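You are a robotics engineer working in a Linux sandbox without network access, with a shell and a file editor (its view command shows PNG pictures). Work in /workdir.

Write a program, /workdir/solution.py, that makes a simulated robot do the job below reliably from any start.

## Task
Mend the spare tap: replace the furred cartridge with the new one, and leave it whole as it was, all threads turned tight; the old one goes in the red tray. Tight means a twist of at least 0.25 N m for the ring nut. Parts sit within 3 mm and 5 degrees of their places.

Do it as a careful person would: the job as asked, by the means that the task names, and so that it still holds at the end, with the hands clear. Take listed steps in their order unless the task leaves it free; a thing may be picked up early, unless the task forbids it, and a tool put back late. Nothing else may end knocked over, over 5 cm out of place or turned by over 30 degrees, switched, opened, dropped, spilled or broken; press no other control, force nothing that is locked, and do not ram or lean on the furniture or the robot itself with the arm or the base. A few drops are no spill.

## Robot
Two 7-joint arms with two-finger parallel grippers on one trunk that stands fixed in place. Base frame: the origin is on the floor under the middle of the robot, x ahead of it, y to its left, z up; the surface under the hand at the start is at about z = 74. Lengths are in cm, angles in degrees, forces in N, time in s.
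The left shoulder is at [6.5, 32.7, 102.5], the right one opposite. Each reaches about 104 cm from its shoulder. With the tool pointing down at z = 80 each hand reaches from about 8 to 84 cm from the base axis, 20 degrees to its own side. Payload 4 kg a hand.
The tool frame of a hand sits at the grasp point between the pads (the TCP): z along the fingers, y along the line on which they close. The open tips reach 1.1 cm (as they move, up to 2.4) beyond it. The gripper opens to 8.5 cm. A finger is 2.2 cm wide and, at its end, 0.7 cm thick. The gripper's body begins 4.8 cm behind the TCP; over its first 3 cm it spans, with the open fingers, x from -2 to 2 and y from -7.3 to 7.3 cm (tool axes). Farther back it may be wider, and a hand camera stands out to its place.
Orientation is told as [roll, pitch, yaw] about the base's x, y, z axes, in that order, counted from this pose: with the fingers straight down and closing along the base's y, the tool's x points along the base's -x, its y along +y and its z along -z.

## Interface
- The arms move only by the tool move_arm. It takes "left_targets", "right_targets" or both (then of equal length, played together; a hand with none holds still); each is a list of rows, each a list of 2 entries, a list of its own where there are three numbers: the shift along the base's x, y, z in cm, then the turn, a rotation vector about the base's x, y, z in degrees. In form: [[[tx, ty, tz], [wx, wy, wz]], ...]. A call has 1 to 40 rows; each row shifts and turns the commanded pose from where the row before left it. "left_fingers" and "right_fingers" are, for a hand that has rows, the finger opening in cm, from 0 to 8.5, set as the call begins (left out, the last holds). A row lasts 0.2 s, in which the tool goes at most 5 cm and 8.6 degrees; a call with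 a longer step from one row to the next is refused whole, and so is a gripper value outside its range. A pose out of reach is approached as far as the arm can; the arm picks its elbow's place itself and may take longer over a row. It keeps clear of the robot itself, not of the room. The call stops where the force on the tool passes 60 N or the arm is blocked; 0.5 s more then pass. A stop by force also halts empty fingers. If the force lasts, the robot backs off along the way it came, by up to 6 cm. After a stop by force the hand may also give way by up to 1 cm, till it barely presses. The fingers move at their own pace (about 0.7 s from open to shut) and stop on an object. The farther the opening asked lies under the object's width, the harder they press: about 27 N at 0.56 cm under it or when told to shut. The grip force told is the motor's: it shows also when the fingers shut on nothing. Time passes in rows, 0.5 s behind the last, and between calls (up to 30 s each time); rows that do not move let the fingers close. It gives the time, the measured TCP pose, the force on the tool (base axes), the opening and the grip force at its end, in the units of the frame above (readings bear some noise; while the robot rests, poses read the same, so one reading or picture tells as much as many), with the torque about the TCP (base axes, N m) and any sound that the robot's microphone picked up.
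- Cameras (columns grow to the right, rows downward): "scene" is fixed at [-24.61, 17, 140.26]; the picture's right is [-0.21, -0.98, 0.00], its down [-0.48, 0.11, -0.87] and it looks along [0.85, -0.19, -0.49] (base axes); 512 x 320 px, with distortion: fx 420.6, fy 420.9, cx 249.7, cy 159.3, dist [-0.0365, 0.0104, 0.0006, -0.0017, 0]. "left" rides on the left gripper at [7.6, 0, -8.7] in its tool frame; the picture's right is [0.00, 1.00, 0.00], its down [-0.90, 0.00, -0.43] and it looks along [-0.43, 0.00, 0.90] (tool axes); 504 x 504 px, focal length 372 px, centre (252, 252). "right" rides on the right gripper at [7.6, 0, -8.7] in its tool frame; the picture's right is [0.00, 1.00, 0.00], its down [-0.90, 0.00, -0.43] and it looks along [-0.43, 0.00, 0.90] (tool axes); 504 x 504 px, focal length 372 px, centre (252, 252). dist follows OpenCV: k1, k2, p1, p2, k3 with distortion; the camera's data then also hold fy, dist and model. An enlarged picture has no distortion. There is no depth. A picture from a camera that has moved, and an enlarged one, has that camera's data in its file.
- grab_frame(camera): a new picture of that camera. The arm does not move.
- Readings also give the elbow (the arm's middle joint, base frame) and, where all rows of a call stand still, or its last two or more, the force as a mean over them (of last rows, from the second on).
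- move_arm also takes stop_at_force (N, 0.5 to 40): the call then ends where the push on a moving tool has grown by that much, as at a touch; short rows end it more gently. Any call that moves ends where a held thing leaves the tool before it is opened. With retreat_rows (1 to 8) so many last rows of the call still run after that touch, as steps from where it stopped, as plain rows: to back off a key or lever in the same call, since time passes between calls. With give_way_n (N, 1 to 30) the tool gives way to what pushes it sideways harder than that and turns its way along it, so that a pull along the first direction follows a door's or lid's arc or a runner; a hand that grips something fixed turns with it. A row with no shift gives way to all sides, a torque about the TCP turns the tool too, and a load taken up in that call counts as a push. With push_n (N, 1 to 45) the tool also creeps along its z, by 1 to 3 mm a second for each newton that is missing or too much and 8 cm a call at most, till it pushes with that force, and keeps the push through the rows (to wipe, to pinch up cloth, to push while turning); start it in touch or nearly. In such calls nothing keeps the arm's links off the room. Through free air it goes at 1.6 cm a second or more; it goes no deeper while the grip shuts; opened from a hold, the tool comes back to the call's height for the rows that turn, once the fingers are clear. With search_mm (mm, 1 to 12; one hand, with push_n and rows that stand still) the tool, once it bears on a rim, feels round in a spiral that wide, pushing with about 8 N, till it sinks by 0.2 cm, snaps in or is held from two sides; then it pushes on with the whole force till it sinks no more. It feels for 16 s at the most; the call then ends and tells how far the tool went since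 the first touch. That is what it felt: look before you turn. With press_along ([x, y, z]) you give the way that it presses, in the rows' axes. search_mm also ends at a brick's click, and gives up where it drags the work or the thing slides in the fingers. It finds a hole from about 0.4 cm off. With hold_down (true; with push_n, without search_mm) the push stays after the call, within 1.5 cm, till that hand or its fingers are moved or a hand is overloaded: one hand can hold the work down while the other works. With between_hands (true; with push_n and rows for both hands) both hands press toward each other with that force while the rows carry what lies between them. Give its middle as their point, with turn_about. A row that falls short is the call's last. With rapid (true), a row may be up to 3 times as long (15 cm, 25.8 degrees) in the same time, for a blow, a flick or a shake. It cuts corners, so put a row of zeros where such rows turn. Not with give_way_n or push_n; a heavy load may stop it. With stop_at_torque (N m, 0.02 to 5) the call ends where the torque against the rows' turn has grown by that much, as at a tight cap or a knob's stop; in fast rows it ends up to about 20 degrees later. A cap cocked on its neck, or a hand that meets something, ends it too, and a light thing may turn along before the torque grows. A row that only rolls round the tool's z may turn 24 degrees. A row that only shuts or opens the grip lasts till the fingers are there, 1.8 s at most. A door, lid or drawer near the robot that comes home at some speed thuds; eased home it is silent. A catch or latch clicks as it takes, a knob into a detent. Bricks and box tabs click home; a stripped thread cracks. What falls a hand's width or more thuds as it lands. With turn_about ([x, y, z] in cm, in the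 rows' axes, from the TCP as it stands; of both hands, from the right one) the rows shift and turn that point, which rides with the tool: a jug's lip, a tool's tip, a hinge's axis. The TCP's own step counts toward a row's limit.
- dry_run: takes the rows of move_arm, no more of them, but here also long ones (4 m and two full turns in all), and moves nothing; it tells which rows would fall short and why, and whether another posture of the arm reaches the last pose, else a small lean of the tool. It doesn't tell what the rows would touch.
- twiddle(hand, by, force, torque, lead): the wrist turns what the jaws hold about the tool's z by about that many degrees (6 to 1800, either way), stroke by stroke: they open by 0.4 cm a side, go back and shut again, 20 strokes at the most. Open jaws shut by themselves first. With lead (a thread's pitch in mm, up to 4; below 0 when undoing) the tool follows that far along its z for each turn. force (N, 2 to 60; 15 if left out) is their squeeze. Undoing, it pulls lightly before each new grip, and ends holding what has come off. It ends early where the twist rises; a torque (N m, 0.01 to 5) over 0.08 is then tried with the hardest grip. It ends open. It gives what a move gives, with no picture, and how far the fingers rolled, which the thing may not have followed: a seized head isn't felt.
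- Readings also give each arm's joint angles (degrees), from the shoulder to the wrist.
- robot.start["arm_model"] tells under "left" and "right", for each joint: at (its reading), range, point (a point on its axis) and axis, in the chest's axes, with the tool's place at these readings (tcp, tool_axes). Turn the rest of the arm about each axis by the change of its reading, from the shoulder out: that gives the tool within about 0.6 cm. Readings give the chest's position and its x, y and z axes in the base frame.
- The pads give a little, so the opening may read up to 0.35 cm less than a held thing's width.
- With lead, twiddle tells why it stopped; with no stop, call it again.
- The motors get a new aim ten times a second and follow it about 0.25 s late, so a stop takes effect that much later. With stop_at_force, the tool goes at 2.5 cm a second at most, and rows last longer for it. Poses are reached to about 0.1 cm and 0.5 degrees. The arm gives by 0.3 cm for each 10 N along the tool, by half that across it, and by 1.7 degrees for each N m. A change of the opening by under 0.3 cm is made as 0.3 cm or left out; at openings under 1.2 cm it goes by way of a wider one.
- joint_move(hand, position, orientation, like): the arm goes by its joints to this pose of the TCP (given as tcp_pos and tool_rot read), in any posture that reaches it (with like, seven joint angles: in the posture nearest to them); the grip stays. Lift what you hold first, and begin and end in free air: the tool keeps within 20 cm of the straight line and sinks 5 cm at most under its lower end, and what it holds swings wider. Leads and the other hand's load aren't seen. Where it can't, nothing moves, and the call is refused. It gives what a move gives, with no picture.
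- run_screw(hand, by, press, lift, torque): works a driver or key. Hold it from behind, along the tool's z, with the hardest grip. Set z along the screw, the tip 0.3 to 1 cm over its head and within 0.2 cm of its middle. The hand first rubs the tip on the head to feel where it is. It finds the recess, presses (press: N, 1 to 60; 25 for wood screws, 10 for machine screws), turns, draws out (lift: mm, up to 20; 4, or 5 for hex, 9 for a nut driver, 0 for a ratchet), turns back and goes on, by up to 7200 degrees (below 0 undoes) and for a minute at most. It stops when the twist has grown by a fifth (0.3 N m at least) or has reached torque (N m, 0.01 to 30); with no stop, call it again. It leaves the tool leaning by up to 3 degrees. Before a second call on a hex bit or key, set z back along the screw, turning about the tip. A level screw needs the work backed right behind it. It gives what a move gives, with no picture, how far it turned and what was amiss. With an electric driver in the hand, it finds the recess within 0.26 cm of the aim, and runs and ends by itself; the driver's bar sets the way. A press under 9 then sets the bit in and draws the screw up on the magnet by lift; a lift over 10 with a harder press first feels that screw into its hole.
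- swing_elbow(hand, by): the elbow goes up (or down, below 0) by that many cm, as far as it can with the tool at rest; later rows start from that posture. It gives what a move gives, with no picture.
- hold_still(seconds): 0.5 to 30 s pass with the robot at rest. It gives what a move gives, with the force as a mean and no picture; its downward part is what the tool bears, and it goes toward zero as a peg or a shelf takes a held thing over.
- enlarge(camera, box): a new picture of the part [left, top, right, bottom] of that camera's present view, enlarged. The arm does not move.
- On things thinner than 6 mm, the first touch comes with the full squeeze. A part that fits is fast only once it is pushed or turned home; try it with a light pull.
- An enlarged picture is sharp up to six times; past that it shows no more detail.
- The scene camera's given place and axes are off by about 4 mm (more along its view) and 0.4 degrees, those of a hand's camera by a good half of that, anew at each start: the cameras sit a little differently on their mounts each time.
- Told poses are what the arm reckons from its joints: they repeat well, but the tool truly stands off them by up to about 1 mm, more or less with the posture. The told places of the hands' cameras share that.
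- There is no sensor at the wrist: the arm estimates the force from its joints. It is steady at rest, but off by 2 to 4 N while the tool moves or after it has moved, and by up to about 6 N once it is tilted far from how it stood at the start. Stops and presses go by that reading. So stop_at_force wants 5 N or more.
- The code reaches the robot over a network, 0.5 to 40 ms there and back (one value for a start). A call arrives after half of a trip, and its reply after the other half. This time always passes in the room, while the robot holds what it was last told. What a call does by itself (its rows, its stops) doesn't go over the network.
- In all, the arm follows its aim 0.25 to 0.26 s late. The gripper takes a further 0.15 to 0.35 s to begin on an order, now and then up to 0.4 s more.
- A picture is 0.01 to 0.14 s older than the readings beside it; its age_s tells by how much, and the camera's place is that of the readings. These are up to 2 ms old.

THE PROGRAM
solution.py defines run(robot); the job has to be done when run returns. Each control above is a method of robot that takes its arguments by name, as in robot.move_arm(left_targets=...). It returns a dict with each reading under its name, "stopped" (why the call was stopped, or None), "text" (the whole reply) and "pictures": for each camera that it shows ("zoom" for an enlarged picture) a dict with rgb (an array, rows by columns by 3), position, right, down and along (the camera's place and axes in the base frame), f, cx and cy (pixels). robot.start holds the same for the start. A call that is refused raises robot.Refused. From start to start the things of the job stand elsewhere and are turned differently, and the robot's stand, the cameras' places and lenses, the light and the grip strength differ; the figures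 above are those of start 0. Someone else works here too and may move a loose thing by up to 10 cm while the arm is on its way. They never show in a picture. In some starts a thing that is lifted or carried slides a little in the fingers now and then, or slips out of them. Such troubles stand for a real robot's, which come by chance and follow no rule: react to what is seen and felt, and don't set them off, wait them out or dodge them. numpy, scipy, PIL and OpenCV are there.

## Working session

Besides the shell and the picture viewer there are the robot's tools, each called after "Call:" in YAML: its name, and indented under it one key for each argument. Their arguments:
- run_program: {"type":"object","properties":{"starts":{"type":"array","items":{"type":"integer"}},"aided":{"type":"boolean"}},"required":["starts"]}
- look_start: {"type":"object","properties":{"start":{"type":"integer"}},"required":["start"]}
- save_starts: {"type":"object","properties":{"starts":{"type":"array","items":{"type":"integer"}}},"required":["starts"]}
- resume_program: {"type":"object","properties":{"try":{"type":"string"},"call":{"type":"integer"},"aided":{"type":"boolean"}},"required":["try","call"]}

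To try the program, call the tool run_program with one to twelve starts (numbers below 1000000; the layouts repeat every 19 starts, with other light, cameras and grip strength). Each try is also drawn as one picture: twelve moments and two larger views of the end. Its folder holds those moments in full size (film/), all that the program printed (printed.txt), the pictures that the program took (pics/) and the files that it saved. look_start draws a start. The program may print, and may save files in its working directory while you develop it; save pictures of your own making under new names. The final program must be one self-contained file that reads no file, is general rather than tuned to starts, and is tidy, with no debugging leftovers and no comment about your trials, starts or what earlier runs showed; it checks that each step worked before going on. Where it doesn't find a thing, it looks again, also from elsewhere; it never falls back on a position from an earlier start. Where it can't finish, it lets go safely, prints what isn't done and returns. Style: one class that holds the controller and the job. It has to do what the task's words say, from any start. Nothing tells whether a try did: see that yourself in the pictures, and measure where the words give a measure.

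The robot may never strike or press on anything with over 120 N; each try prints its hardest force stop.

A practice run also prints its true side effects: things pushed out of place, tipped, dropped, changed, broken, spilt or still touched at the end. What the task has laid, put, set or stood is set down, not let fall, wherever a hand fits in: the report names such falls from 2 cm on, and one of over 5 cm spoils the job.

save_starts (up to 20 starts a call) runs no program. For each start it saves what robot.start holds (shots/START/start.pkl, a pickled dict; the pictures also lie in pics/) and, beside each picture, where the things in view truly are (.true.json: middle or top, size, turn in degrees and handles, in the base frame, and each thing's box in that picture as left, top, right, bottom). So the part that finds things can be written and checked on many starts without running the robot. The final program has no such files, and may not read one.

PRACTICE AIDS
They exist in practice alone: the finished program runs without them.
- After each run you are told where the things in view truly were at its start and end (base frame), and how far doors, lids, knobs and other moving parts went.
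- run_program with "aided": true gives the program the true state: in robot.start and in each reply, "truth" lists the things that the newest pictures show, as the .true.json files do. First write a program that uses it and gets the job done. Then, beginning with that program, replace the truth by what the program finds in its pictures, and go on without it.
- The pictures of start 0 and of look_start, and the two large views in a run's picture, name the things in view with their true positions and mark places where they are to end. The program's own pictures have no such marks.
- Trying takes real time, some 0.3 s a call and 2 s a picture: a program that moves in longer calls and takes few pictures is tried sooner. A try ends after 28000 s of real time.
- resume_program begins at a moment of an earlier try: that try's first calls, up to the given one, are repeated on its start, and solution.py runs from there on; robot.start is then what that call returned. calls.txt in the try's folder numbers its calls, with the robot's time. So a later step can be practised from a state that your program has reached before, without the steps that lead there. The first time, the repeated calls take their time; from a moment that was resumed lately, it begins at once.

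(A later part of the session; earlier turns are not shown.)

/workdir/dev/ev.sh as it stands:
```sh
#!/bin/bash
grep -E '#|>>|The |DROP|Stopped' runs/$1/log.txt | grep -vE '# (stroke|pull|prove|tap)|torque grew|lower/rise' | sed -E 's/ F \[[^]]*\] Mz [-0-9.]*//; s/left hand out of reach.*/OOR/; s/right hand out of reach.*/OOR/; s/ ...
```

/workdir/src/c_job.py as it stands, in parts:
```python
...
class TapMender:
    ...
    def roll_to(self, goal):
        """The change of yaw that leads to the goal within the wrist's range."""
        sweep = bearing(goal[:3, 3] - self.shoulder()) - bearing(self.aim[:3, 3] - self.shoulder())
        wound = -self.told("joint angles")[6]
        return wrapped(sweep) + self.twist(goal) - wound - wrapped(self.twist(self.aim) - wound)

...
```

Call:
run_program:
  starts: [53,51,49,40,41,43,44,45,47,55,56]
  aided: true

```text
start 53: the program ran to its end; ended at 292 s after 207 calls; force stops 3, the hardest at 67 N; side effects: none; picture: runs/032_start53/film.png
truly, at the start (base frame, cm): new cartridge middle [51.0, -19.8, 77.4], turned 3.0 degrees; ring nut middle [43.9, -7.0, 83.3], turned -45.0 degrees; tap lever middle [41.4, -9.5, 87.4], turned -45.0 degrees; red tray top [62.3, -2.8, 74.4], turned -45.0 degrees; blue caramel jar middle [58.8, -26.8, 76.2], turned -45.0 degrees; brown carton left bottom flap middle [66.3, -39.0, 74.8], turned to 0.0 degrees (shut 90.0, open 0.0); red jam jar middle [65.8, -19.7, 76.2], turned -45.0 degrees; brown carton front bottom flap middle [68.2, -41.4, 74.2], turned to 0.0 degrees (shut 90.0, open 0.0); brown carton left wall middle [72.5, -32.8, 74.8], turned to 2.0 degrees (shut 90.0, open 0.0)
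truly, at the end (base frame, cm): new cartridge middle [51.0, -19.8, 77.4], turned 3.0 degrees; ring nut middle [43.9, -7.0, 83.4], turned 172.0 degrees; tap lever middle [49.7, 1.2, 76.0], turned 30.0 degrees; furred cartridge middle [43.9, -7.0, 83.8], turned -45.0 degrees; red tray top [62.3, -2.8, 74.4], turned -45.0 degrees; striped tea towel middle [48.7, 57.1, 100.8], its own corners [[61.2, 45.9, 88.7], [38.8, 68.1, 87.4], [36.9, 68.0, 89.9], [58.5, 45.8, 88.7]], 6% lying open; red tray middle [62.3, -2.8, 75.1], turned -45.0 degrees; blue caramel jar middle [58.8, -26.8, 76.2], turned -45.0 degrees; red jam jar middle [65.8, -19.7, 76.2], turned -45.0 degrees
truly, parts that move: brown carton left bottom flap turns from 90 (shut) to 0 (open) degrees: 0 at the start, 0 to 0 on the way, 0 at the end; brown carton front bottom flap turns from 90 (shut) to 0 (open) degrees: 0 at the start, 0 to 0 on the way, 0 at the end; brown carton left wall turns from 90 (shut) to 0 (open) degrees: 2 at the start, 2 to 2 on the way, 2 at the end; brown carton left top flap turns from 90 (shut) to 0 (open) degrees: 0 at the start, 0 to 0 on the way, 0 at the end
 Stopped: the ring nut does not come off. right looks 10 cpu 13 grip 37.2 Ez 100.39 Ey -37.71 6.11  inserts 0 twists

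start 51: the program ran to its end; ended at 337 s after 238 calls; force stops 2, the hardest at 74 N; side effects: none; picture: runs/032_start51/film.png
truly, at the start (base frame, cm): new cartridge middle [33.8, -6.6, 77.4], turned -63.0 degrees; ring nut middle [43.9, -7.0, 83.3], turned -45.0 degrees; tap lever middle [41.4, -9.5, 87.4], turned -45.0 degrees; red tray top [56.4, -8.9, 74.4], turned -3.0 degrees; red tray middle [56.4, -8.9, 75.1], turned -3.0 degrees; mixer tap leaflet middle [75.4, 12.4, 87.3], turned -40.0 degrees; blue caramel jar middle [58.8, -26.8, 76.2], turned -45.0 degrees
truly, at the end (base frame, cm): new cartridge middle [33.8, -6.6, 77.4], turned -63.0 degrees; ring nut middle [43.9, -7.0, 83.4], turned 171.0 degrees; tap lever middle [47.3, 3.1, 76.0], turned -120.0 degrees; furred cartridge middle [43.9, -7.0, 83.8], turned -45.0 degrees; red tray top [56.4, -8.9, 74.4], turned -3.0 degrees; striped tea towel middle [48.7, 57.2, 100.8], its own corners [[61.2, 45.9, 88.7], [38.8, 68.1, 87.4], [36.9, 68.0, 89.9], [58.5, 45.8, 88.7]], 6% lying open; red tray middle [56.4, -8.9, 75.1], turned -3.0 degrees; blue caramel jar middle [58.8, -26.8, 76.2], turned -45.0 degrees; red jam jar middle [65.8, -19.7, 76.2], turned -45.0 degrees
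truly, parts that move: brown carton left wall turns from 90 (shut) to 0 (open) degrees: 2 at the start, 2 to 2 on the way, 2 at the end; brown carton left bottom flap turns from 90 (shut) to 0 (open) degrees: 0 at the start, 0 to 0 on the way, 0 at the end; brown carton left top flap turns from 90 (shut) to 0 (open) degrees: 0 at the start, 0 to 0 on the way, 0 at the end; brown carton front bottom flap turns from 90 (shut) to 0 (open) degrees: 0 at the start, 0 to 0 on the way, 0 at the end; brown carton front top flap turns from 90 (shut) to 0 (open) degrees: 0 at the start, 0 to 0 on the way, 0 at the end
 The lever: the way is blocked. Stopped: the ring nut does not come off. right looks 11 cpu 23 grip 42.1 Ez 100.28 Ey -37.41 6.01  inserts 0 twists

start 49: the program ran to its end; ended at 303 s after 213 calls; force stops 3, the hardest at 74 N; side effects: none; picture: runs/032_start49/film.png
truly, at the start (base frame, cm): new cartridge middle [41.6, -17.2, 77.4], turned -113.0 degrees; ring nut middle [43.9, -7.0, 83.3], turned -45.0 degrees; tap lever middle [41.4, -9.5, 87.4], turned -45.0 degrees; red tray top [55.7, -7.5, 74.4], turned 81.0 degrees; blue caramel jar middle [58.8, -26.8, 76.2], turned -45.0 degrees; brown carton left bottom flap middle [66.3, -39.0, 74.8], turned to 0.0 degrees (shut 90.0, open 0.0)
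truly, at the end (base frame, cm): new cartridge middle [38.6, -20.5, 77.4], turned -107.0 degrees; ring nut middle [43.9, -7.0, 83.3], turned -44.0 degrees; tap lever middle [47.8, -23.0, 75.3], turned -84.0 degrees; furred cartridge middle [43.9, -7.0, 83.8], turned -45.0 degrees; red tray top [55.7, -7.5, 74.4], turned 81.0 degrees; red tray middle [55.7, -7.5, 75.1], turned 81.0 degrees; blue caramel jar middle [58.8, -26.8, 76.2], turned -45.0 degrees; red jam jar middle [65.8, -19.7, 76.2], turned -45.0 degrees; striped tea towel middle [48.7, 57.1, 100.8], its own corners [[61.2, 45.9, 88.7], [38.8, 68.1, 87.4], [36.9, 68.0, 89.9], [58.5, 45.8, 88.7]], 6% lying open; mixer tap leaflet middle [74.2, 11.3, 87.3], turned -44.0 degrees; brown carton left bottom flap middle [66.3, -39.0, 74.8], turned to 0.0 degrees (shut 90.0, open 0.0); brown carton left wall middle [72.5, -32.8, 74.8], turned to 2.0 degrees (shut 90.0, open 0.0); brown carton left top flap middle [78.7, -26.6, 74.8], turned to 0.0 degrees (shut 90.0, open 0.0)
truly, parts that move: brown carton left bottom flap turns from 90 (shut) to 0 (open) degrees: 0 at the start, 0 to 0 on the way, 0 at the end; brown carton left wall turns from 90 (shut) to 0 (open) degrees: 2 at the start, 2 to 2 on the way, 2 at the end; brown carton left top flap turns from 90 (shut) to 0 (open) degrees: 0 at the start, 0 to 0 on the way, 0 at the end; brown carton front bottom flap turns from 90 (shut) to 0 (open) degrees: 0 at the start, 0 to 0 on the way, 0 at the end
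 The lever: slip. Stopped: the ring nut does not come off. right looks 9 cpu 31 grip 29.6 Ez 101.41 Ey -37.4 7.12  inserts 0 twists

start 40: the program ran to its end; ended at 642 s after 343 calls; force stops 0; side effects: none; picture: runs/032_start40/film.png
truly, at the start (base frame, cm): new cartridge middle [57.7, 5.3, 77.4], turned 125.0 degrees; ring nut middle [51.0, 0.1, 83.3], turned -45.0 degrees; tap lever middle [48.5, -2.4, 87.4], turned -45.0 degrees; red tray top [69.4, 4.3, 74.4], turned -45.0 degrees; red tray middle [69.4, 4.3, 75.1], turned -45.0 degrees; mixer tap leaflet middle [80.7, 17.6, 87.3], turned -50.0 degrees
truly, at the end (base frame, cm): ring nut middle [51.0, 0.1, 83.3], turned -14.0 degrees; tap lever middle [48.5, -2.4, 87.4], turned -45.0 degrees; furred cartridge middle [69.5, 4.3, 77.8], turned -5.0 degrees; red tray top [69.4, 4.3, 74.4], turned -45.0 degrees; striped tea towel middle [55.7, 64.2, 100.8], its own corners [[68.3, 53.0, 88.7], [45.9, 75.1, 87.4], [44.0, 75.1, 89.9], [65.5, 52.9, 88.7]], 6% lying open
truly, parts that move: brown carton left wall turns from 90 (shut) to 0 (open) degrees: 2 at the start, 2 to 2 on the way, 2 at the end; brown carton left bottom flap turns from 90 (shut) to 0 (open) degrees: 0 at the start, 0 to 0 on the way, 0 at the end; brown carton left top flap turns from 90 (shut) to 0 (open) degrees: 0 at the start, 0 to 0 on the way, 0 at the end; brown carton front bottom flap turns from 90 (shut) to 0 (open) degrees: 0 at the start, 0 to 0 on the way, 0 at the end; brown carton front top flap turns from 90 (shut) to 0 (open) degrees: 0 at the start, 0 to 0 on the way, 0 at the end
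 The ring nut: slip. The lever: it did not snap on. The lever: it did not snap on. The tap is mended. left looks 40 cpu 51 grip 27.6 Ez 122.5 Ey -0.19 30.28  inserts 7 twists 0.22 0.02 0.04 0.01 0.06 0.66 0.66

start 41: the program ran to its end; ended at 547 s after 310 calls; force stops 0; side effects: none; picture: runs/032_start41/film.png
truly, at the start (base frame, cm): new cartridge middle [46.2, 8.7, 77.4], turned -157.0 degrees; ring nut middle [51.0, 0.1, 83.3], turned -45.0 degrees; tap lever middle [48.5, -2.4, 87.4], turned -45.0 degrees; red tray top [69.4, 4.3, 74.4], turned -45.0 degrees; blue caramel jar middle [65.8, -19.7, 76.2], turned -45.0 degrees; red tray middle [69.4, 4.3, 75.1], turned -45.0 degrees
truly, at the end (base frame, cm): ring nut middle [51.0, 0.1, 83.3], turned -9.0 degrees; tap lever middle [48.5, -2.4, 87.4], turned -45.0 degrees; furred cartridge middle [69.4, 4.3, 77.8], turned -5.0 degrees; red tray top [69.4, 4.3, 74.4], turned -45.0 degrees; blue caramel jar middle [65.8, -19.7, 76.2], turned -45.0 degrees; striped tea towel middle [55.7, 64.2, 100.8], its own corners [[68.3, 53.0, 88.7], [45.9, 75.1, 87.4], [44.0, 75.1, 89.9], [65.5, 52.9, 88.7]], 6% lying open
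truly, parts that move: brown carton left wall turns from 90 (shut) to 0 (open) degrees: 2 at the start, 2 to 2 on the way, 2 at the end; brown carton left bottom flap turns from 90 (shut) to 0 (open) degrees: 0 at the start, 0 to 0 on the way, 0 at the end; brown carton left top flap turns from 90 (shut) to 0 (open) degrees: 0 at the start, 0 to 0 on the way, 0 at the end; brown carton front bottom flap turns from 90 (shut) to 0 (open) degrees: 0 at the start, 0 to 0 on the way, 0 at the end; brown carton front top flap turns from 90 (shut) to 0 (open) degrees: 0 at the start, 0 to 0 on the way, 0 at the end
 The ring nut: slip. The tap is mended. left looks 38 cpu 26 grip 25.4 Ez 122.89 Ey 0.3 31.9  inserts 3 twists 0.15 0.22 0.04 0.12 0.15 0.6 0.6

start 43: the program ran to its end; ended at 727 s after 382 calls; force stops 0; side effects: none; picture: runs/032_start43/film.png
truly, at the start (base frame, cm): new cartridge middle [53.4, -8.0, 77.4], turned -31.0 degrees; ring nut middle [43.9, 0.1, 83.3], turned -45.0 degrees; tap lever middle [41.4, -2.4, 87.4], turned -45.0 degrees; red tray top [62.3, 4.3, 74.4], turned -45.0 degrees; blue caramel jar middle [58.8, -19.7, 76.2], turned -45.0 degrees; red jam jar middle [65.8, -12.7, 76.2], turned -45.0 degrees; brown carton left bottom flap middle [66.4, -31.9, 74.8], turned to 0.0 degrees (shut 90.0, open 0.0)
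truly, at the end (base frame, cm): ring nut middle [43.9, 0.1, 83.3], turned 83.0 degrees; tap lever middle [41.4, -2.4, 87.4], turned -45.0 degrees; furred cartridge middle [62.4, 4.3, 77.8], turned -65.0 degrees; red tray top [62.3, 4.3, 74.4], turned -45.0 degrees; blue caramel jar middle [58.8, -19.7, 76.2], turned -45.0 degrees; striped tea towel middle [48.7, 64.2, 100.8], its own corners [[61.2, 53.0, 88.7], [38.8, 75.1, 87.4], [36.9, 75.1, 89.9], [58.5, 52.9, 88.7]], 6% lying open; red jam jar middle [65.8, -12.7, 76.2], turned -45.0 degrees
truly, parts that move: brown carton left bottom flap turns from 90 (shut) to 0 (open) degrees: 0 at the start, 0 to 0 on the way, 0 at the end; brown carton left wall turns from 90 (shut) to 0 (open) degrees: 2 at the start, 2 to 2 on the way, 2 at the end; brown carton left top flap turns from 90 (shut) to 0 (open) degrees: 0 at the start, 0 to 0 on the way, 0 at the end; brown carton front bottom flap turns from 90 (shut) to 0 (open) degrees: 0 at the start, 0 to 0 on the way, 0 at the end; brown carton front top flap turns from 90 (shut) to 0 (open) degrees: 0 at the start, 0 to 0 on the way, 0 at the end; brown carton back bottom flap turns from 90 (shut) to 0 (open) degrees: 0 at the start, 0 to 0 on the way, 0 at the end; brown carton back wall turns from 90 (shut) to 0 (open) degrees: 178 at the start, 178 to 178 on the way, 178 at the end
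 The old cartridge: it is no longer where it was seen. The old cartridge: it is no longer where it was seen. The lever: it did not snap on. The old cartridge: it is no longer where it was seen. The tap is mended. left looks 53 cpu 108 grip 30.4 Ez 120.18 Ey -2.92 33.3  inserts 4 twists 0.06 0.05 0.07 0.05 -0.05 0.47 0.28 0.59 0.55

start 44: the program ran to its end; ended at 287 s after 210 calls; force stops 0; side effects: none; picture: runs/032_start44/film.png
truly, at the start (base frame, cm): new cartridge middle [59.5, 3.6, 77.4], turned -47.0 degrees; ring nut middle [51.0, -7.0, 83.3], turned -45.0 degrees; tap lever middle [48.5, -9.5, 87.4], turned -45.0 degrees; red tray top [63.1, -10.0, 74.4], turned 169.0 degrees
truly, at the end (base frame, cm): new cartridge middle [59.5, 3.6, 77.4], turned -47.0 degrees; ring nut middle [51.0, -7.0, 83.3], turned -49.0 degrees; tap lever middle [53.0, -19.4, 76.0], turned -120.0 degrees; furred cartridge middle [51.0, -7.0, 83.8], turned -45.0 degrees; red tray top [63.1, -10.0, 74.4], turned 169.0 degrees; red tray middle [63.1, -10.0, 75.1], turned 169.0 degrees; blue caramel jar middle [65.8, -26.8, 76.2], turned -45.0 degrees; red jam jar middle [72.9, -19.7, 76.2], turned -45.0 degrees; striped tea towel middle [55.7, 57.1, 100.8], its own corners [[68.3, 45.9, 88.7], [45.9, 68.1, 87.4], [44.0, 68.0, 89.9], [65.5, 45.8, 88.7]], 6% lying open
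truly, parts that move: brown carton left wall turns from 90 (shut) to 0 (open) degrees: 2 at the start, 2 to 2 on the way, 2 at the end; brown carton left bottom flap turns from 90 (shut) to 0 (open) degrees: 0 at the start, 0 to 0 on the way, 0 at the end; brown carton left top flap turns from 90 (shut) to 0 (open) degrees: 0 at the start, 0 to 0 on the way, 0 at the end; brown carton front bottom flap turns from 90 (shut) to 0 (open) degrees: 0 at the start, 0 to 0 on the way, 0 at the end; brown carton front top flap turns from 90 (shut) to 0 (open) degrees: 0 at the start, 0 to 0 on the way, 0 at the end
 Stopped: the ring nut does not come off. right looks 10 cpu 13 grip 27.5 Ez 101.3 Ey -43.29 5.22  inserts 0 twists

start 45: the program ran to its end; ended at 303 s after 219 calls; force stops 2, the hardest at 63 N; side effects: none; picture: runs/032_start45/film.png
truly, at the start (base frame, cm): new cartridge middle [44.5, 3.3, 77.4], turned 16.0 degrees; ring nut middle [43.9, -7.0, 83.3], turned -45.0 degrees; tap lever middle [41.4, -9.5, 87.4], turned -45.0 degrees; red tray top [33.0, -7.0, 74.4], turned -165.0 degrees; red tray middle [33.0, -7.0, 75.1], turned -165.0 degrees; blue caramel jar middle [58.8, -26.8, 76.2], turned -45.0 degrees; red jam jar middle [65.8, -19.7, 76.2], turned -45.0 degrees; mixer tap leaflet middle [74.9, 11.8, 87.3], turned -43.0 degrees
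truly, at the end (base frame, cm): new cartridge middle [44.5, 3.3, 77.4], turned 16.0 degrees; ring nut middle [43.9, -7.0, 83.3], turned -36.0 degrees; tap lever middle [56.1, -4.0, 76.0], turned 31.0 degrees; furred cartridge middle [43.9, -7.0, 83.8], turned -45.0 degrees; red tray top [33.0, -7.0, 74.4], turned -165.0 degrees; red tray middle [33.0, -7.0, 75.1], turned -165.0 degrees; blue caramel jar middle [58.8, -26.8, 76.2], turned -45.0 degrees; red jam jar middle [65.8, -19.7, 76.2], turned -45.0 degrees; striped tea towel middle [48.7, 57.1, 100.8], its own corners [[61.2, 45.9, 88.7], [38.8, 68.1, 87.4], [36.9, 68.0, 89.9], [58.5, 45.8, 88.7]], 6% lying open; mixer tap leaflet middle [74.9, 11.8, 87.3], turned -43.0 degrees; brown carton left bottom flap middle [66.3, -39.0, 74.8], turned to 0.0 degrees (shut 90.0, open 0.0); brown carton left wall middle [72.5, -32.8, 74.8], turned to 2.0 degrees (shut 90.0, open 0.0)
truly, parts that move: brown carton left wall turns from 90 (shut) to 0 (open) degrees: 2 at the start, 2 to 2 on the way, 2 at the end; brown carton left bottom flap turns from 90 (shut) to 0 (open) degrees: 0 at the start, 0 to 0 on the way, 0 at the end; brown carton left top flap turns from 90 (shut) to 0 (open) degrees: 0 at the start, 0 to 0 on the way, 0 at the end; brown carton front bottom flap turns from 90 (shut) to 0 (open) degrees: 0 at the start, 0 to 0 on the way, 0 at the end; brown carton front top flap turns from 90 (shut) to 0 (open) degrees: 0 at the start, 0 to 0 on the way, 0 at the end
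 Stopped: the ring nut does not come off. right looks 10 cpu 14 grip 35.3 Ez 101.38 Ey -43.21 7.11  inserts 0 twists

start 47: the program ran to its end; ended at 352 s after 255 calls; force stops 0; side effects: none; picture: runs/032_start47/film.png
truly, at the start (base frame, cm): new cartridge middle [60.3, -3.7, 77.4], turned 85.0 degrees; ring nut middle [46.0, -3.9, 83.3], turned 0.0 degrees; tap lever middle [46.0, -7.4, 87.4], turned 0.0 degrees; red tray top [43.3, 4.8, 74.4], turned -176.0 degrees; mixer tap leaflet middle [53.7, 24.8, 87.3], turned -8.0 degrees; red tray middle [43.3, 4.8, 75.1], turned -176.0 degrees
truly, at the end (base frame, cm): new cartridge middle [60.3, -3.7, 77.4], turned 85.0 degrees; ring nut middle [46.0, -3.9, 83.3], turned -5.0 degrees; tap lever middle [38.6, -11.7, 76.0], turned 60.0 degrees; furred cartridge middle [46.0, -3.9, 83.8], turned 0.0 degrees; red tray top [43.3, 4.8, 74.4], turned -176.0 degrees; red tray middle [43.3, 4.8, 75.1], turned -176.0 degrees; striped tea towel middle [4.0, 44.8, 100.8], its own corners [[20.8, 45.8, 88.7], [-10.7, 45.5, 87.4], [-12.0, 44.2, 89.9], [18.9, 43.7, 88.7]], 6% lying open; blue caramel jar middle [70.5, -7.4, 76.2], turned 0.0 degrees; mixer tap leaflet middle [53.7, 24.8, 87.3], turned -8.0 degrees; red jam jar middle [70.5, 2.6, 76.2], turned 0.0 degrees
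truly, parts that move: brown carton left wall turns from 90 (shut) to 0 (open) degrees: 2 at the start, 2 to 2 on the way, 2 at the end; brown carton left bottom flap turns from 90 (shut) to 0 (open) degrees: 0 at the start, 0 to 0 on the way, 0 at the end; brown carton left top flap turns from 90 (shut) to 0 (open) degrees: 0 at the start, 0 to 0 on the way, 0 at the end; brown carton front bottom flap turns from 90 (shut) to 0 (open) degrees: 0 at the start, 0 to 0 on the way, 0 at the end; brown carton front top flap turns from 90 (shut) to 0 (open) degrees: 0 at the start, 0 to 0 on the way, 0 at the end
 The lever: the way is blocked. The lever: the way is blocked. The lever: the way is blocked. The lever: the way is blocked. The lever: the way is blocked. The lever: the way is blocked. Stopped: the ring nut does not come off. right looks 11 cpu 21 grip 32.5 Ez 101.39 Ey -43.0 8.9  inserts 0 twists

start 55: the program ran to its end; ended at 295 s after 213 calls; force stops 0; side effects: none; picture: runs/032_start55/film.png
truly, at the start (base frame, cm): new cartridge middle [37.6, 0.3, 77.4], turned -169.0 degrees; ring nut middle [51.0, 0.1, 83.3], turned -45.0 degrees; tap lever middle [48.5, -2.4, 87.4], turned -45.0 degrees; red tray top [63.8, -6.0, 74.4], turned 128.0 degrees; blue caramel jar middle [65.8, -19.7, 76.2], turned -45.0 degrees; red tray middle [63.8, -6.0, 75.1], turned 128.0 degrees
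truly, at the end (base frame, cm): new cartridge middle [37.6, 0.3, 77.4], turned -169.0 degrees; ring nut middle [51.0, 0.1, 83.3], turned -38.0 degrees; tap lever middle [53.2, -12.3, 76.0], turned -121.0 degrees; furred cartridge middle [51.0, 0.1, 83.8], turned -45.0 degrees; red tray top [63.8, -6.0, 74.4], turned 128.0 degrees; red tray middle [63.8, -6.0, 75.1], turned 128.0 degrees; mixer tap leaflet middle [74.0, 12.0, 87.3], turned -46.0 degrees; blue caramel jar middle [65.8, -19.7, 76.2], turned -45.0 degrees; red jam jar middle [72.9, -12.7, 76.2], turned -45.0 degrees; striped tea towel middle [55.7, 64.2, 100.8], its own corners [[68.3, 53.0, 88.7], [45.9, 75.1, 87.4], [44.0, 75.1, 89.9], [65.5, 52.8, 88.7]], 6% lying open
truly, parts that move: brown carton left wall turns from 90 (shut) to 0 (open) degrees: 2 at the start, 2 to 2 on the way, 2 at the end; brown carton left bottom flap turns from 90 (shut) to 0 (open) degrees: 0 at the start, 0 to 0 on the way, 0 at the end; brown carton left top flap turns from 90 (shut) to 0 (open) degrees: 0 at the start, 0 to 0 on the way, 0 at the end; brown carton front bottom flap turns from 90 (shut) to 0 (open) degrees: 0 at the start, 0 to 0 on the way, 0 at the end; brown carton front top flap turns from 90 (shut) to 0 (open) degrees: 0 at the start, 0 to 0 on the way, 0 at the end; brown carton back wall turns from 90 (shut) to 0 (open) degrees: 178 at the start, 178 to 178 on the way, 178 at the end
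 Stopped: the ring nut does not come off. right looks 10 cpu 13 grip 36.1 Ez 104.68 Ey -43.21 6.09  inserts 0 twists

start 56: the program ran to its end; ended at 297 s after 220 calls; force stops 3, the hardest at 60 N; side effects: none; picture: runs/032_start56/film.png
truly, at the start (base frame, cm): new cartridge middle [44.4, -10.0, 77.4], turned -149.0 degrees; ring nut middle [43.9, 0.1, 83.3], turned -45.0 degrees; tap lever middle [41.4, -2.4, 87.4], turned -45.0 degrees; red tray top [54.8, -3.3, 74.4], turned -127.0 degrees; mixer tap leaflet middle [72.1, 16.4, 87.3], turned -40.0 degrees
truly, at the end (base frame, cm): new cartridge middle [44.4, -10.0, 77.4], turned -149.0 degrees; ring nut middle [43.9, 0.1, 83.3], turned -45.0 degrees; tap lever middle [48.7, 11.0, 76.0], turned -120.0 degrees; furred cartridge middle [43.9, 0.1, 83.8], turned -45.0 degrees; red tray top [54.8, -3.3, 74.4], turned -127.0 degrees; red tray middle [54.8, -3.3, 75.1], turned -127.0 degrees; blue caramel jar middle [58.8, -19.7, 76.2], turned -45.0 degrees; red jam jar middle [65.8, -12.7, 76.2], turned -45.0 degrees; mixer tap leaflet middle [72.1, 16.4, 87.3], turned -40.0 degrees; striped tea towel middle [48.7, 64.2, 100.8], its own corners [[61.2, 53.0, 88.7], [38.8, 75.1, 87.4], [36.9, 75.1, 89.9], [58.5, 52.8, 88.7]], 6% lying open; brown carton left wall middle [72.5, -25.7, 74.8], turned to 2.0 degrees (shut 90.0, open 0.0); brown carton left bottom flap middle [66.4, -31.9, 74.8], turned to 0.0 degrees (shut 90.0, open 0.0); brown carton left top flap middle [78.7, -19.6, 74.8], turned to 0.0 degrees (shut 90.0, open 0.0)
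truly, parts that move: brown carton left wall turns from 90 (shut) to 0 (open) degrees: 2 at the start, 2 to 2 on the way, 2 at the end; brown carton left top flap turns from 90 (shut) to 0 (open) degrees: 0 at the start, 0 to 0 on the way, 0 at the end; brown carton front top flap turns from 90 (shut) to 0 (open) degrees: 0 at the start, 0 to 0 on the way, 0 at the end; brown carton left bottom flap turns from 90 (shut) to 0 (open) degrees: 0 at the start, 0 to 0 on the way, 0 at the end
 Stopped: the ring nut does not come off. right looks 10 cpu 13 grip 33.7 Ez 101.51 Ey -39.59 8.01  inserts 0 twists
```

```bash
cd /workdir && sed -i 's/wound = -self.told("joint angles")\[6\]/wound = -SIDE[self.hand] * self.told("joint angles")[6]/' src/c_job.py && python3 - <<'E'
import re,glob,numpy as np
for h,side in (('l',1),('r',-1)):
    D=[]
    for f in glob.glob('/workdir/runs/030_start*/log.txt'):
        if '53' in f: continue
        for m in re.finditer(r' %s \[([-\d.]+), ([-\d.]+), [-\d.]+\] \[([-\d.]+), ([-\d.]+), ([-\d.]+)\] F.*J \[[-\d]+, [-\d]+, ([-\d]+)\]'%h,open(f).read()):
            x,y,r,p,yaw,j=map(float,m.groups())
            tw=(yaw-np.degrees(np.arctan2(y-32.7*side,x-6.5))-180+180)%360-180
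            D.append((tw+side*j+180)%360-180)
    print(h,len(D),np.percentile(D,[0,5,50,95,100]).round())
E
bash dev/ev.sh 032_start40 | grep -A28 'ring nut: it slipped' | cut -c1-150| head -12;  bash dev/ev.sh 032_start40 | tail -22 | cut -c1-150; echo; bash dev/ev.sh 032_start43 | sed -n '/find old cartridge/,$p' | cut -c1-150
```

```text
l 1579 [-47. -27.   8.  29.  45.]
r 893 [-48. -25.   5.  30.  53.]
The ring nut: it slipped out of the fingers.
 # find ring nut v12 at [ 50.9 -11.9 74. ] tilt 0 err [-0.03 -0. 0.05] c 0.62 s 0.73 v 1.00
 # find old cartridge v13 at [51. 0. 80.5] tilt 0 err [-0.01 -0.08 0.06] c 0.68 s 0.55 v 1.00
 # find tray v14 at [69.5 4.3 74. ] tilt 0 err [ 0.08 -0.04 0. ] c 0.88 s 0.62 v 0.79
 # grip old cartridge v15 at [69.4 4.3 77.4] tilt 0 err [ 0.03 -0.02 0.18] [0.53] in tool [-0.49 0.02 5.05]
 # setdown 0.2
 # find old cartridge v16 at [69.5 4.2 74.4] tilt 0 err [-0.02 -0.07 0. ] c 0.99 s 0.60 v 1.00
 # find tray v17 at [69.5 4.3 74. ] tilt 0 err [ 0.08 -0.01 0. ] c 0.85 s 0.68 v 0.86
 # find new cartridge v18 at [57.7 5.3 74. ] tilt 0 err [-0. -0.05 0. ] c 0.81 s 0.58 v 1.00
 # find new cartridge v19 at [57.7 5.3 74. ] tilt 0 err [-0. 0.01 0. ] c 0.91 s 0.62 v 1.00
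 # find new cartridge v20 at [57.7 5.3 74. ] tilt 0 err [ 0.01 -0.04 0. ] c 0.74 s 0.60 v 1.00
 # grip new cartridge v21 at [50.9 0.1 83.4] tilt 0 err [0.05 0.02 0.12] [0.67] in tool [0.03 0.01 4.83]
 # find lever v30 at [55.4 12.7 74. ] tilt 0 err [-0.04 -0.07 0.05] eyaw -0.6 c 0.59 s 0.67 v 0.98
 # grip lever v31 at [50.9 0. 88.2] tilt 0 err [-0.16 -0.07 0.16] eyaw -0.3 [0.7] in tool [0.07 0.02 2.33]
 # insert lever 1.55
 # grip lever v32 at [51. 0.1 88.1] tilt 0 err [-0.14 -0. 0.1 ] eyaw -0.4 [0.69] in tool [0.05 0.03 2.41]
 # insert lever 0.04
The lever: it did not snap on.
 # find lever v33 at [50.9 0.1 85.4] tilt 0 err [-0.03 0.03 -0.1 ] eyaw 0.1 c 0.72 s 0.66 v 1.00
 # grip lever v34 at [51. 0.1 88.3] tilt 0 err [-0.09 -0.08 0.11] eyaw -0.9 [0.7] in tool [ 0.09 -0. 2.35]
 # insert lever 0.07
The lever: it did not snap on.
 # find lever v35 at [51. 0. 85.4] tilt 0 err [ 0. 0.06 -0.11] eyaw -0.9 c 0.72 s 0.66 v 1.00
 # grip lever v36 at [50.9 -0. 88.3] tilt 0 err [-0.14 -0.03 0.15] eyaw -0.5 ttilt 1 [0.71] in tool [0.07 0.03 2.25]
 # insert lever 1.41
 # grip lever v37 at [51. 0.1 88.2] tilt 0 err [-0.04 0.01 0.18] eyaw -0.1 ttilt 1 [0.72] in tool [0.08 0.02 2.26]
 # insert lever 1.46
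332 620.4 fit_lever/insert l [50.92, 0.11, 87.97] [-1.0, -0.7, 44.4] g 4.2 J [28, 64, 79] E [35, 24, 132] >> the left tool went since the first touch:
 # search lever 0.11
333 624.5 fit_lever/rise l [50.91, 0.04, 87.24] [-0.8, -0.9, 44.4] g 4.2 J [28, 63, 79] E [35, 24, 132] >> heard: snap
 # find lever v38 at [51. 0.1 85.4] tilt 0 err [-0.02 -0.01 0.02] eyaw 0.1 c 0.73 s 0.67 v 1.00
 # find old cartridge v39 at [69.4 4.3 74.4] tilt 0 err [-0.1 -0.05 0. ] c 0.98 s 0.61 v 1.00
 # find tray v40 at [69.5 4.2 74. ] tilt 0 err [ 0.08 -0.09 0. ] c 0.86 s 0.66 v 0.86
The tap is mended.

 # find old cartridge v14 at [43.9 0.1 80.4] tilt 0 err [ 0. -0.01 0. ] c 0.63 s 0.49 v 1.00
 # find tray v15 at [62.4 4.3 74. ] tilt 0 err [0.09 0.01 0. ] c 0.85 s 0.62 v 0.94
 # grip old cartridge v16 at [62.3 4.3 77.5] tilt 0 err [-0. -0.01 0.13] [0.57] in tool [-0.15 0.03 4.89]
 # setdown 0.08
 # find old cartridge v17 at [62.5 4.4 75.2] tilt 2 err [0.19 0.09 0.82] c 0.98 s 0.58 v 1.00
 # find tray v18 at [62.4 4.3 74. ] tilt 0 err [0.09 0.05 0. ] c 0.58 s 0.67 v 0.83
 # find old cartridge v19 at [62.6 4.1 75.2] tilt 2 err [ 0.3 -0.2 0.82] c 0.93 s 0.52 v 1.00
 # find old cartridge v20 at [62.6 4.1 75.2] tilt 2 err [ 0.33 -0.24 0.82] c 0.89 s 0.37 v 1.00
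The old cartridge: it is no longer where it was seen.
 # find old cartridge v21 at [62.4 4.5 75.2] tilt 2 err [0.15 0.17 0.82] c 0.97 s 0.59 v 1.00
 # find tray v22 at [62.4 4.3 74. ] tilt 0 err [0.06 0.03 0. ] c 0.59 s 0.66 v 0.83
 # find old cartridge v23 at [62.4 4.6 75.2] tilt 2 err [0.15 0.34 0.82] c 0.88 s 0.47 v 1.00
 # find old cartridge v24 at [62.6 4.6 75.2] tilt 2 err [0.29 0.34 0.82] c 0.84 s 0.33 v 1.00
The old cartridge: it is no longer where it was seen.
 # find old cartridge v25 at [62.4 4.4 74. ] tilt 0 err [ 0.02 0.07 -0.4 ] c 0.97 s 0.58 v 1.00
 # find tray v26 at [62.4 4.2 74. ] tilt 0 err [ 0.06 -0.05 0. ] c 0.83 s 0.64 v 0.84
 # find new cartridge v27 at [53.4 -8. 74. ] tilt 0 err [0.01 0.03 0. ] c 0.87 s 0.68 v 1.00
 # find new cartridge v28 at [53.4 -8. 74. ] tilt 0 err [-0.01 0.03 0. ] c 0.94 s 0.70 v 1.00
 # find new cartridge v29 at [53.4 -7.9 74. ] tilt 0 err [-0.01 0.13 0. ] c 0.95 s 0.66 v 1.00
 # grip new cartridge v30 at [43.7 -0. 83.4] tilt 0 err [-0.07 0.06 -0. ] [0.64] in tool [-0.05 0.05 4.9 ]
 # insert new cartridge 0.05
 # find new cartridge v31 at [43.9 0. 80.4] tilt 0 err [0. 0.04 0. ] c 0.82 s 0.72 v 1.00
 # find ring nut v32 at [ 49.1 -14. 74. ] tilt 0 err [ 0.06 -0. 0.05] c 0.60 s 0.74 v 1.00
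 # find ring nut v33 at [ 49. -13.9 74. ] tilt 0 err [0.02 0.09 0.05] c 0.76 s 0.68 v 1.00
 # find ring nut v34 at [ 49. -13.9 74. ] tilt 0 err [0.01 0.14 0.05] c 0.87 s 0.68 v 1.00
 # grip ring nut v35 at [43.8 0. 87.7] tilt 0 err [0.03 0.04 0.06] [0.69] in tool [0.05 0.03 2.65]
 # insert ring nut 0.03
220 397.1 regrip_nut/raise_elbow l [43.89, 0.03, 84.95] [0.1, 0.0, -115.9] g 7.0 J [-19, 53, -89] E [21, 11, 135] >> OOR
231 421.5 regrip_nut/raise_elbow l [43.77, 0.08, 84.8] [0.1, 0.0, -115.9] g 7.08 J [-10, 51, -96] E [24, 14, 136] >> OOR
253 470.7 regrip_nut/raise_elbow l [44.03, -0.17, 84.7] [0.0, 0.1, -116.1] g 7.0 J [-16, 52, -92] E [22, 12, 135] >> OOR
264 496.2 regrip_nut/raise_elbow l [43.98, 0.06, 84.61] [0.0, -0.1, -116.0] g 7.08 J [-7, 51, -99] E [25, 15, 135] >> OOR
275 514.4 regrip_nut/raise_elbow l [43.94, 0.12, 84.52] [0.1, 0.0, -115.3] g 7.08 J [-14, 51, -93] E [23, 12, 135] >> OOR
 # find ring nut v36 at [43.9 0.1 81.5] tilt 0 err [-0.03 -0.04 -0.11] c 0.60 s 0.78 v 1.00
 # find lever v37 at [50.9 11.8 74. ] tilt 0 err [-0.02 0.02 0.05] eyaw 0.5 c 0.81 s 0.61 v 1.00
 # find lever v38 at [50.9 11.8 74. ] tilt 0 err [-0.02 0.02 0.05] eyaw 0.1 c 0.67 s 0.65 v 1.00
 # find lever v39 at [50.8 11.8 74. ] tilt 0 err [-0.08 0.09 0.05] eyaw -1.2 c 0.57 s 0.69 v 0.96
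 # grip lever v40 at [44.1 0.2 88.1] tilt 0 err [-0.07 0.1 -0. ] eyaw -1.0 [0.7] in tool [-0.08 0.03 2.65]
 # insert lever -0.07
The lever: it did not snap on.
 # find lever v41 at [43.9 0. 85.5] tilt 0 err [-0.02 0. -0.05] eyaw 0.5 c 0.68 s 0.69 v 1.00
 # grip lever v42 at [44. 0.1 88.1] tilt 0 err [-0.02 0. -0.05] eyaw 0.2 [0.69] in tool [0.01 0.03 2.56]
 # insert lever -0.11
342 624.0 fit_lever/rise l [43.89, 0.06, 87.22] [0.1, 0.2, -134.9] g 4.2 J [-8, 54, -79] E [23, 15, 136] >> heard: snap
 # find lever v43 at [43.9 0. 85.3] tilt 0 err [ 0.05 -0.04 -0.06] eyaw -0.0 c 0.67 s 0.69 v 1.00
 # find old cartridge v44 at [62.5 4.5 75.8] tilt 2 err [0.23 0.28 1.38] c 0.93 s 0.62 v 1.00
 # find tray v45 at [62.4 4.3 74. ] tilt 0 err [ 0.1 -0.01 0. ] c 0.61 s 0.66 v 0.83
 # find old cartridge v46 at [62.9 4.7 75.8] tilt 2 err [0.61 0.5 1.38] c 0.79 s 0.40 v 1.00
 # find old cartridge v47 at [63.3 5.2 75.8] tilt 2 err [0.95 1.01 1.38] c 0.59 s 0.26 v 1.00
The old cartridge: it is no longer where it was seen.
 # find old cartridge None v48 [62.4, 4.3, 77.8] 0
 # find old cartridge v49 at [62.4 4.4 74. ] tilt 0 err [ 0.03 0.07 -0.4 ] c 0.96 s 0.60 v 1.00
 # find old cartridge None v50 [62.4, 4.3, 77.8] 0
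 # find old cartridge v51 at [62.4 4.2 74. ] tilt 0 err [-0. -0.05 -0.4 ] c 0.98 s 0.56 v 1.00
 # find old cartridge v52 at [62.4 4.3 74. ] tilt 0 err [ 0.01 0.05 -0.4 ] c 0.97 s 0.61 v 1.00
 # find tray v53 at [62.4 4.3 74. ] tilt 0 err [ 0.14 -0.01 0. ] c 0.85 s 0.65 v 0.84
The tap is mended.
```

```bash
cd /workdir && for s in 032_start40 032_start43 032_start41 030_start38 030_start48 030_start42; do echo $s; grep -B2 -A1 'fit_lever/rise' runs/$s/log.txt | grep -vE '^--|#' | sed -E 's/ Mz [-0-9.]*//; s/ J \[.*\] E \[[^]]*\]//; s/the force on the tool changed.*/FORCE/; s/ +/ /g' | cut -c1-190; done
```

```text
032_start40
283 534.9 lower/rise l [50.95, 0.09, 88.05] [0.1, 0.2, 44.7] F [-3.2, 0.4, 1.4] g 4.2 >> stopped in row 28 (left hand): FORCE
284 539.0 fit_lever/rise l [51.04, 0.13, 87.24] [-0.2, 0.0, 44.8] F [-7.0, 4.4, 17.0] g 4.2 
285 541.4 let_go/set_fingers l [51.03, 0.16, 87.27] [-0.2, 0.0, 44.8] F [-2.1, 0.8, 0.9] g 6.4 
303 570.8 lower/rise l [50.96, 0.06, 88.02] [-0.1, 0.0, 45.0] F [-2.1, 1.9, 0.4] g 4.2 >> stopped in row 28 (left hand): FORCE
304 574.9 fit_lever/rise l [50.96, 0.03, 87.3] [-0.3, -0.2, 45.0] F [-5.7, 4.8, 19.3] g 4.2 
305 577.2 let_go/set_fingers l [50.95, 0.04, 87.34] [-0.3, -0.2, 45.0] F [-0.5, -0.2, 0.8] g 6.4 
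332 620.4 fit_lever/insert l [50.92, 0.11, 87.97] [-1.0, -0.7, 44.4] F [0.0, -0.6, 0.1] g 4.2 >> the left tool went since the first touch: [-0.06, 0.04, 0.03] | stopped in row 3 (left hand):
333 624.5 fit_lever/rise l [50.91, 0.04, 87.24] [-0.8, -0.9, 44.4] F [-1.9, 1.6, 17.0] g 4.2 >> heard: snap
334 626.9 let_go/set_fingers l [50.91, 0.04, 87.25] [-0.7, -0.9, 44.4] F [-1.6, 0.6, 1.1] g 6.4 
032_start43
321 582.5 lower/rise l [43.95, 0.13, 88.18] [-0.3, 0.2, -133.7] F [0.1, -2.0, 2.5] g 4.2 >> stopped in row 31 (left hand): FORCE
322 586.6 fit_lever/rise l [44.01, 0.12, 87.28] [0.1, 0.1, -133.7] F [-3.1, 0.5, 17.5] g 4.2 
323 589.0 let_go/set_fingers l [44.0, 0.14, 87.3] [0.1, 0.1, -133.7] F [0.1, -1.8, 1.0] g 6.4 
341 619.8 lower/rise l [43.89, 0.04, 88.05] [0.1, 0.2, -134.9] F [0.1, -1.2, 1.6] g 4.2 >> stopped in row 30 (left hand): FORCE
342 624.0 fit_lever/rise l [43.89, 0.06, 87.22] [0.1, 0.2, -134.9] F [-3.1, 2.6, 17.1] g 4.2 >> heard: snap
343 626.1 let_go/set_fingers l [43.89, 0.06, 87.22] [0.1, 0.2, -134.9] F [0.7, -0.9, 0.1] g 6.4 
032_start41
299 529.6 lower/rise l [51.04, 0.11, 88.17] [-0.4, 0.1, 44.6] F [-0.2, -1.3, 2.5] g 4.2 >> stopped in row 29 (left hand): FORCE
300 533.8 fit_lever/rise l [51.01, 0.09, 87.53] [-0.7, 0.0, 44.5] F [-4.0, 1.7, 20.5] g 4.2 >> heard: snap
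301 536.1 let_go/set_fingers l [51.01, 0.09, 87.53] [-0.6, 0.1, 44.5] F [0.0, -1.0, 2.2] g 6.44 
030_start38
288 504.8 lower/rise l [47.44, 3.59, 88.08] [0.0, 0.3, -135.0] F [0.5, 0.3, 0.1] g 4.22 >> stopped in row 27 (left hand): FORCE
289 508.9 fit_lever/rise l [47.38, 3.55, 87.29] [0.2, 0.3, -135.0] F [-3.8, 4.2, 17.6] g 4.22 >> heard: snap
290 511.3 let_go/set_fingers l [47.38, 3.55, 87.29] [0.1, 0.3, -135.0] F [-0.2, -0.5, 0.2] g 6.38 
030_start48
298 533.9 lower/rise r [46.03, -3.85, 88.15] [-0.2, -0.2, -89.8] F [-0.5, -0.5, 1.6] g 4.2 >> stopped in row 30 (right hand): FORCE
299 538.0 fit_lever/rise r [45.97, -3.77, 87.29] [0.0, 0.2, -89.8] F [-4.7, -2.8, 18.2] g 4.2 >> heard: snap
300 540.4 let_go/set_fingers r [45.98, -3.77, 87.3] [0.0, 0.2, -89.8] F [0.2, -0.3, 1.5] g 6.4 
030_start42
296 520.2 lower/rise l [40.97, 0.96, 88.14] [-0.2, 0.4, 91.4] F [0.0, -1.3, 0.5] g 4.2 >> stopped in row 27 (left hand): FORCE
297 524.4 fit_lever/rise l [41.02, 0.95, 87.34] [-0.3, 0.3, 92.0] F [-1.6, 0.2, 17.3] g 4.2 >> heard: snap
298 526.5 let_go/set_fingers l [41.02, 0.95, 87.34] [-0.3, 0.3, 92.0] F [1.2, 0.0, -0.6] g 6.4 
```

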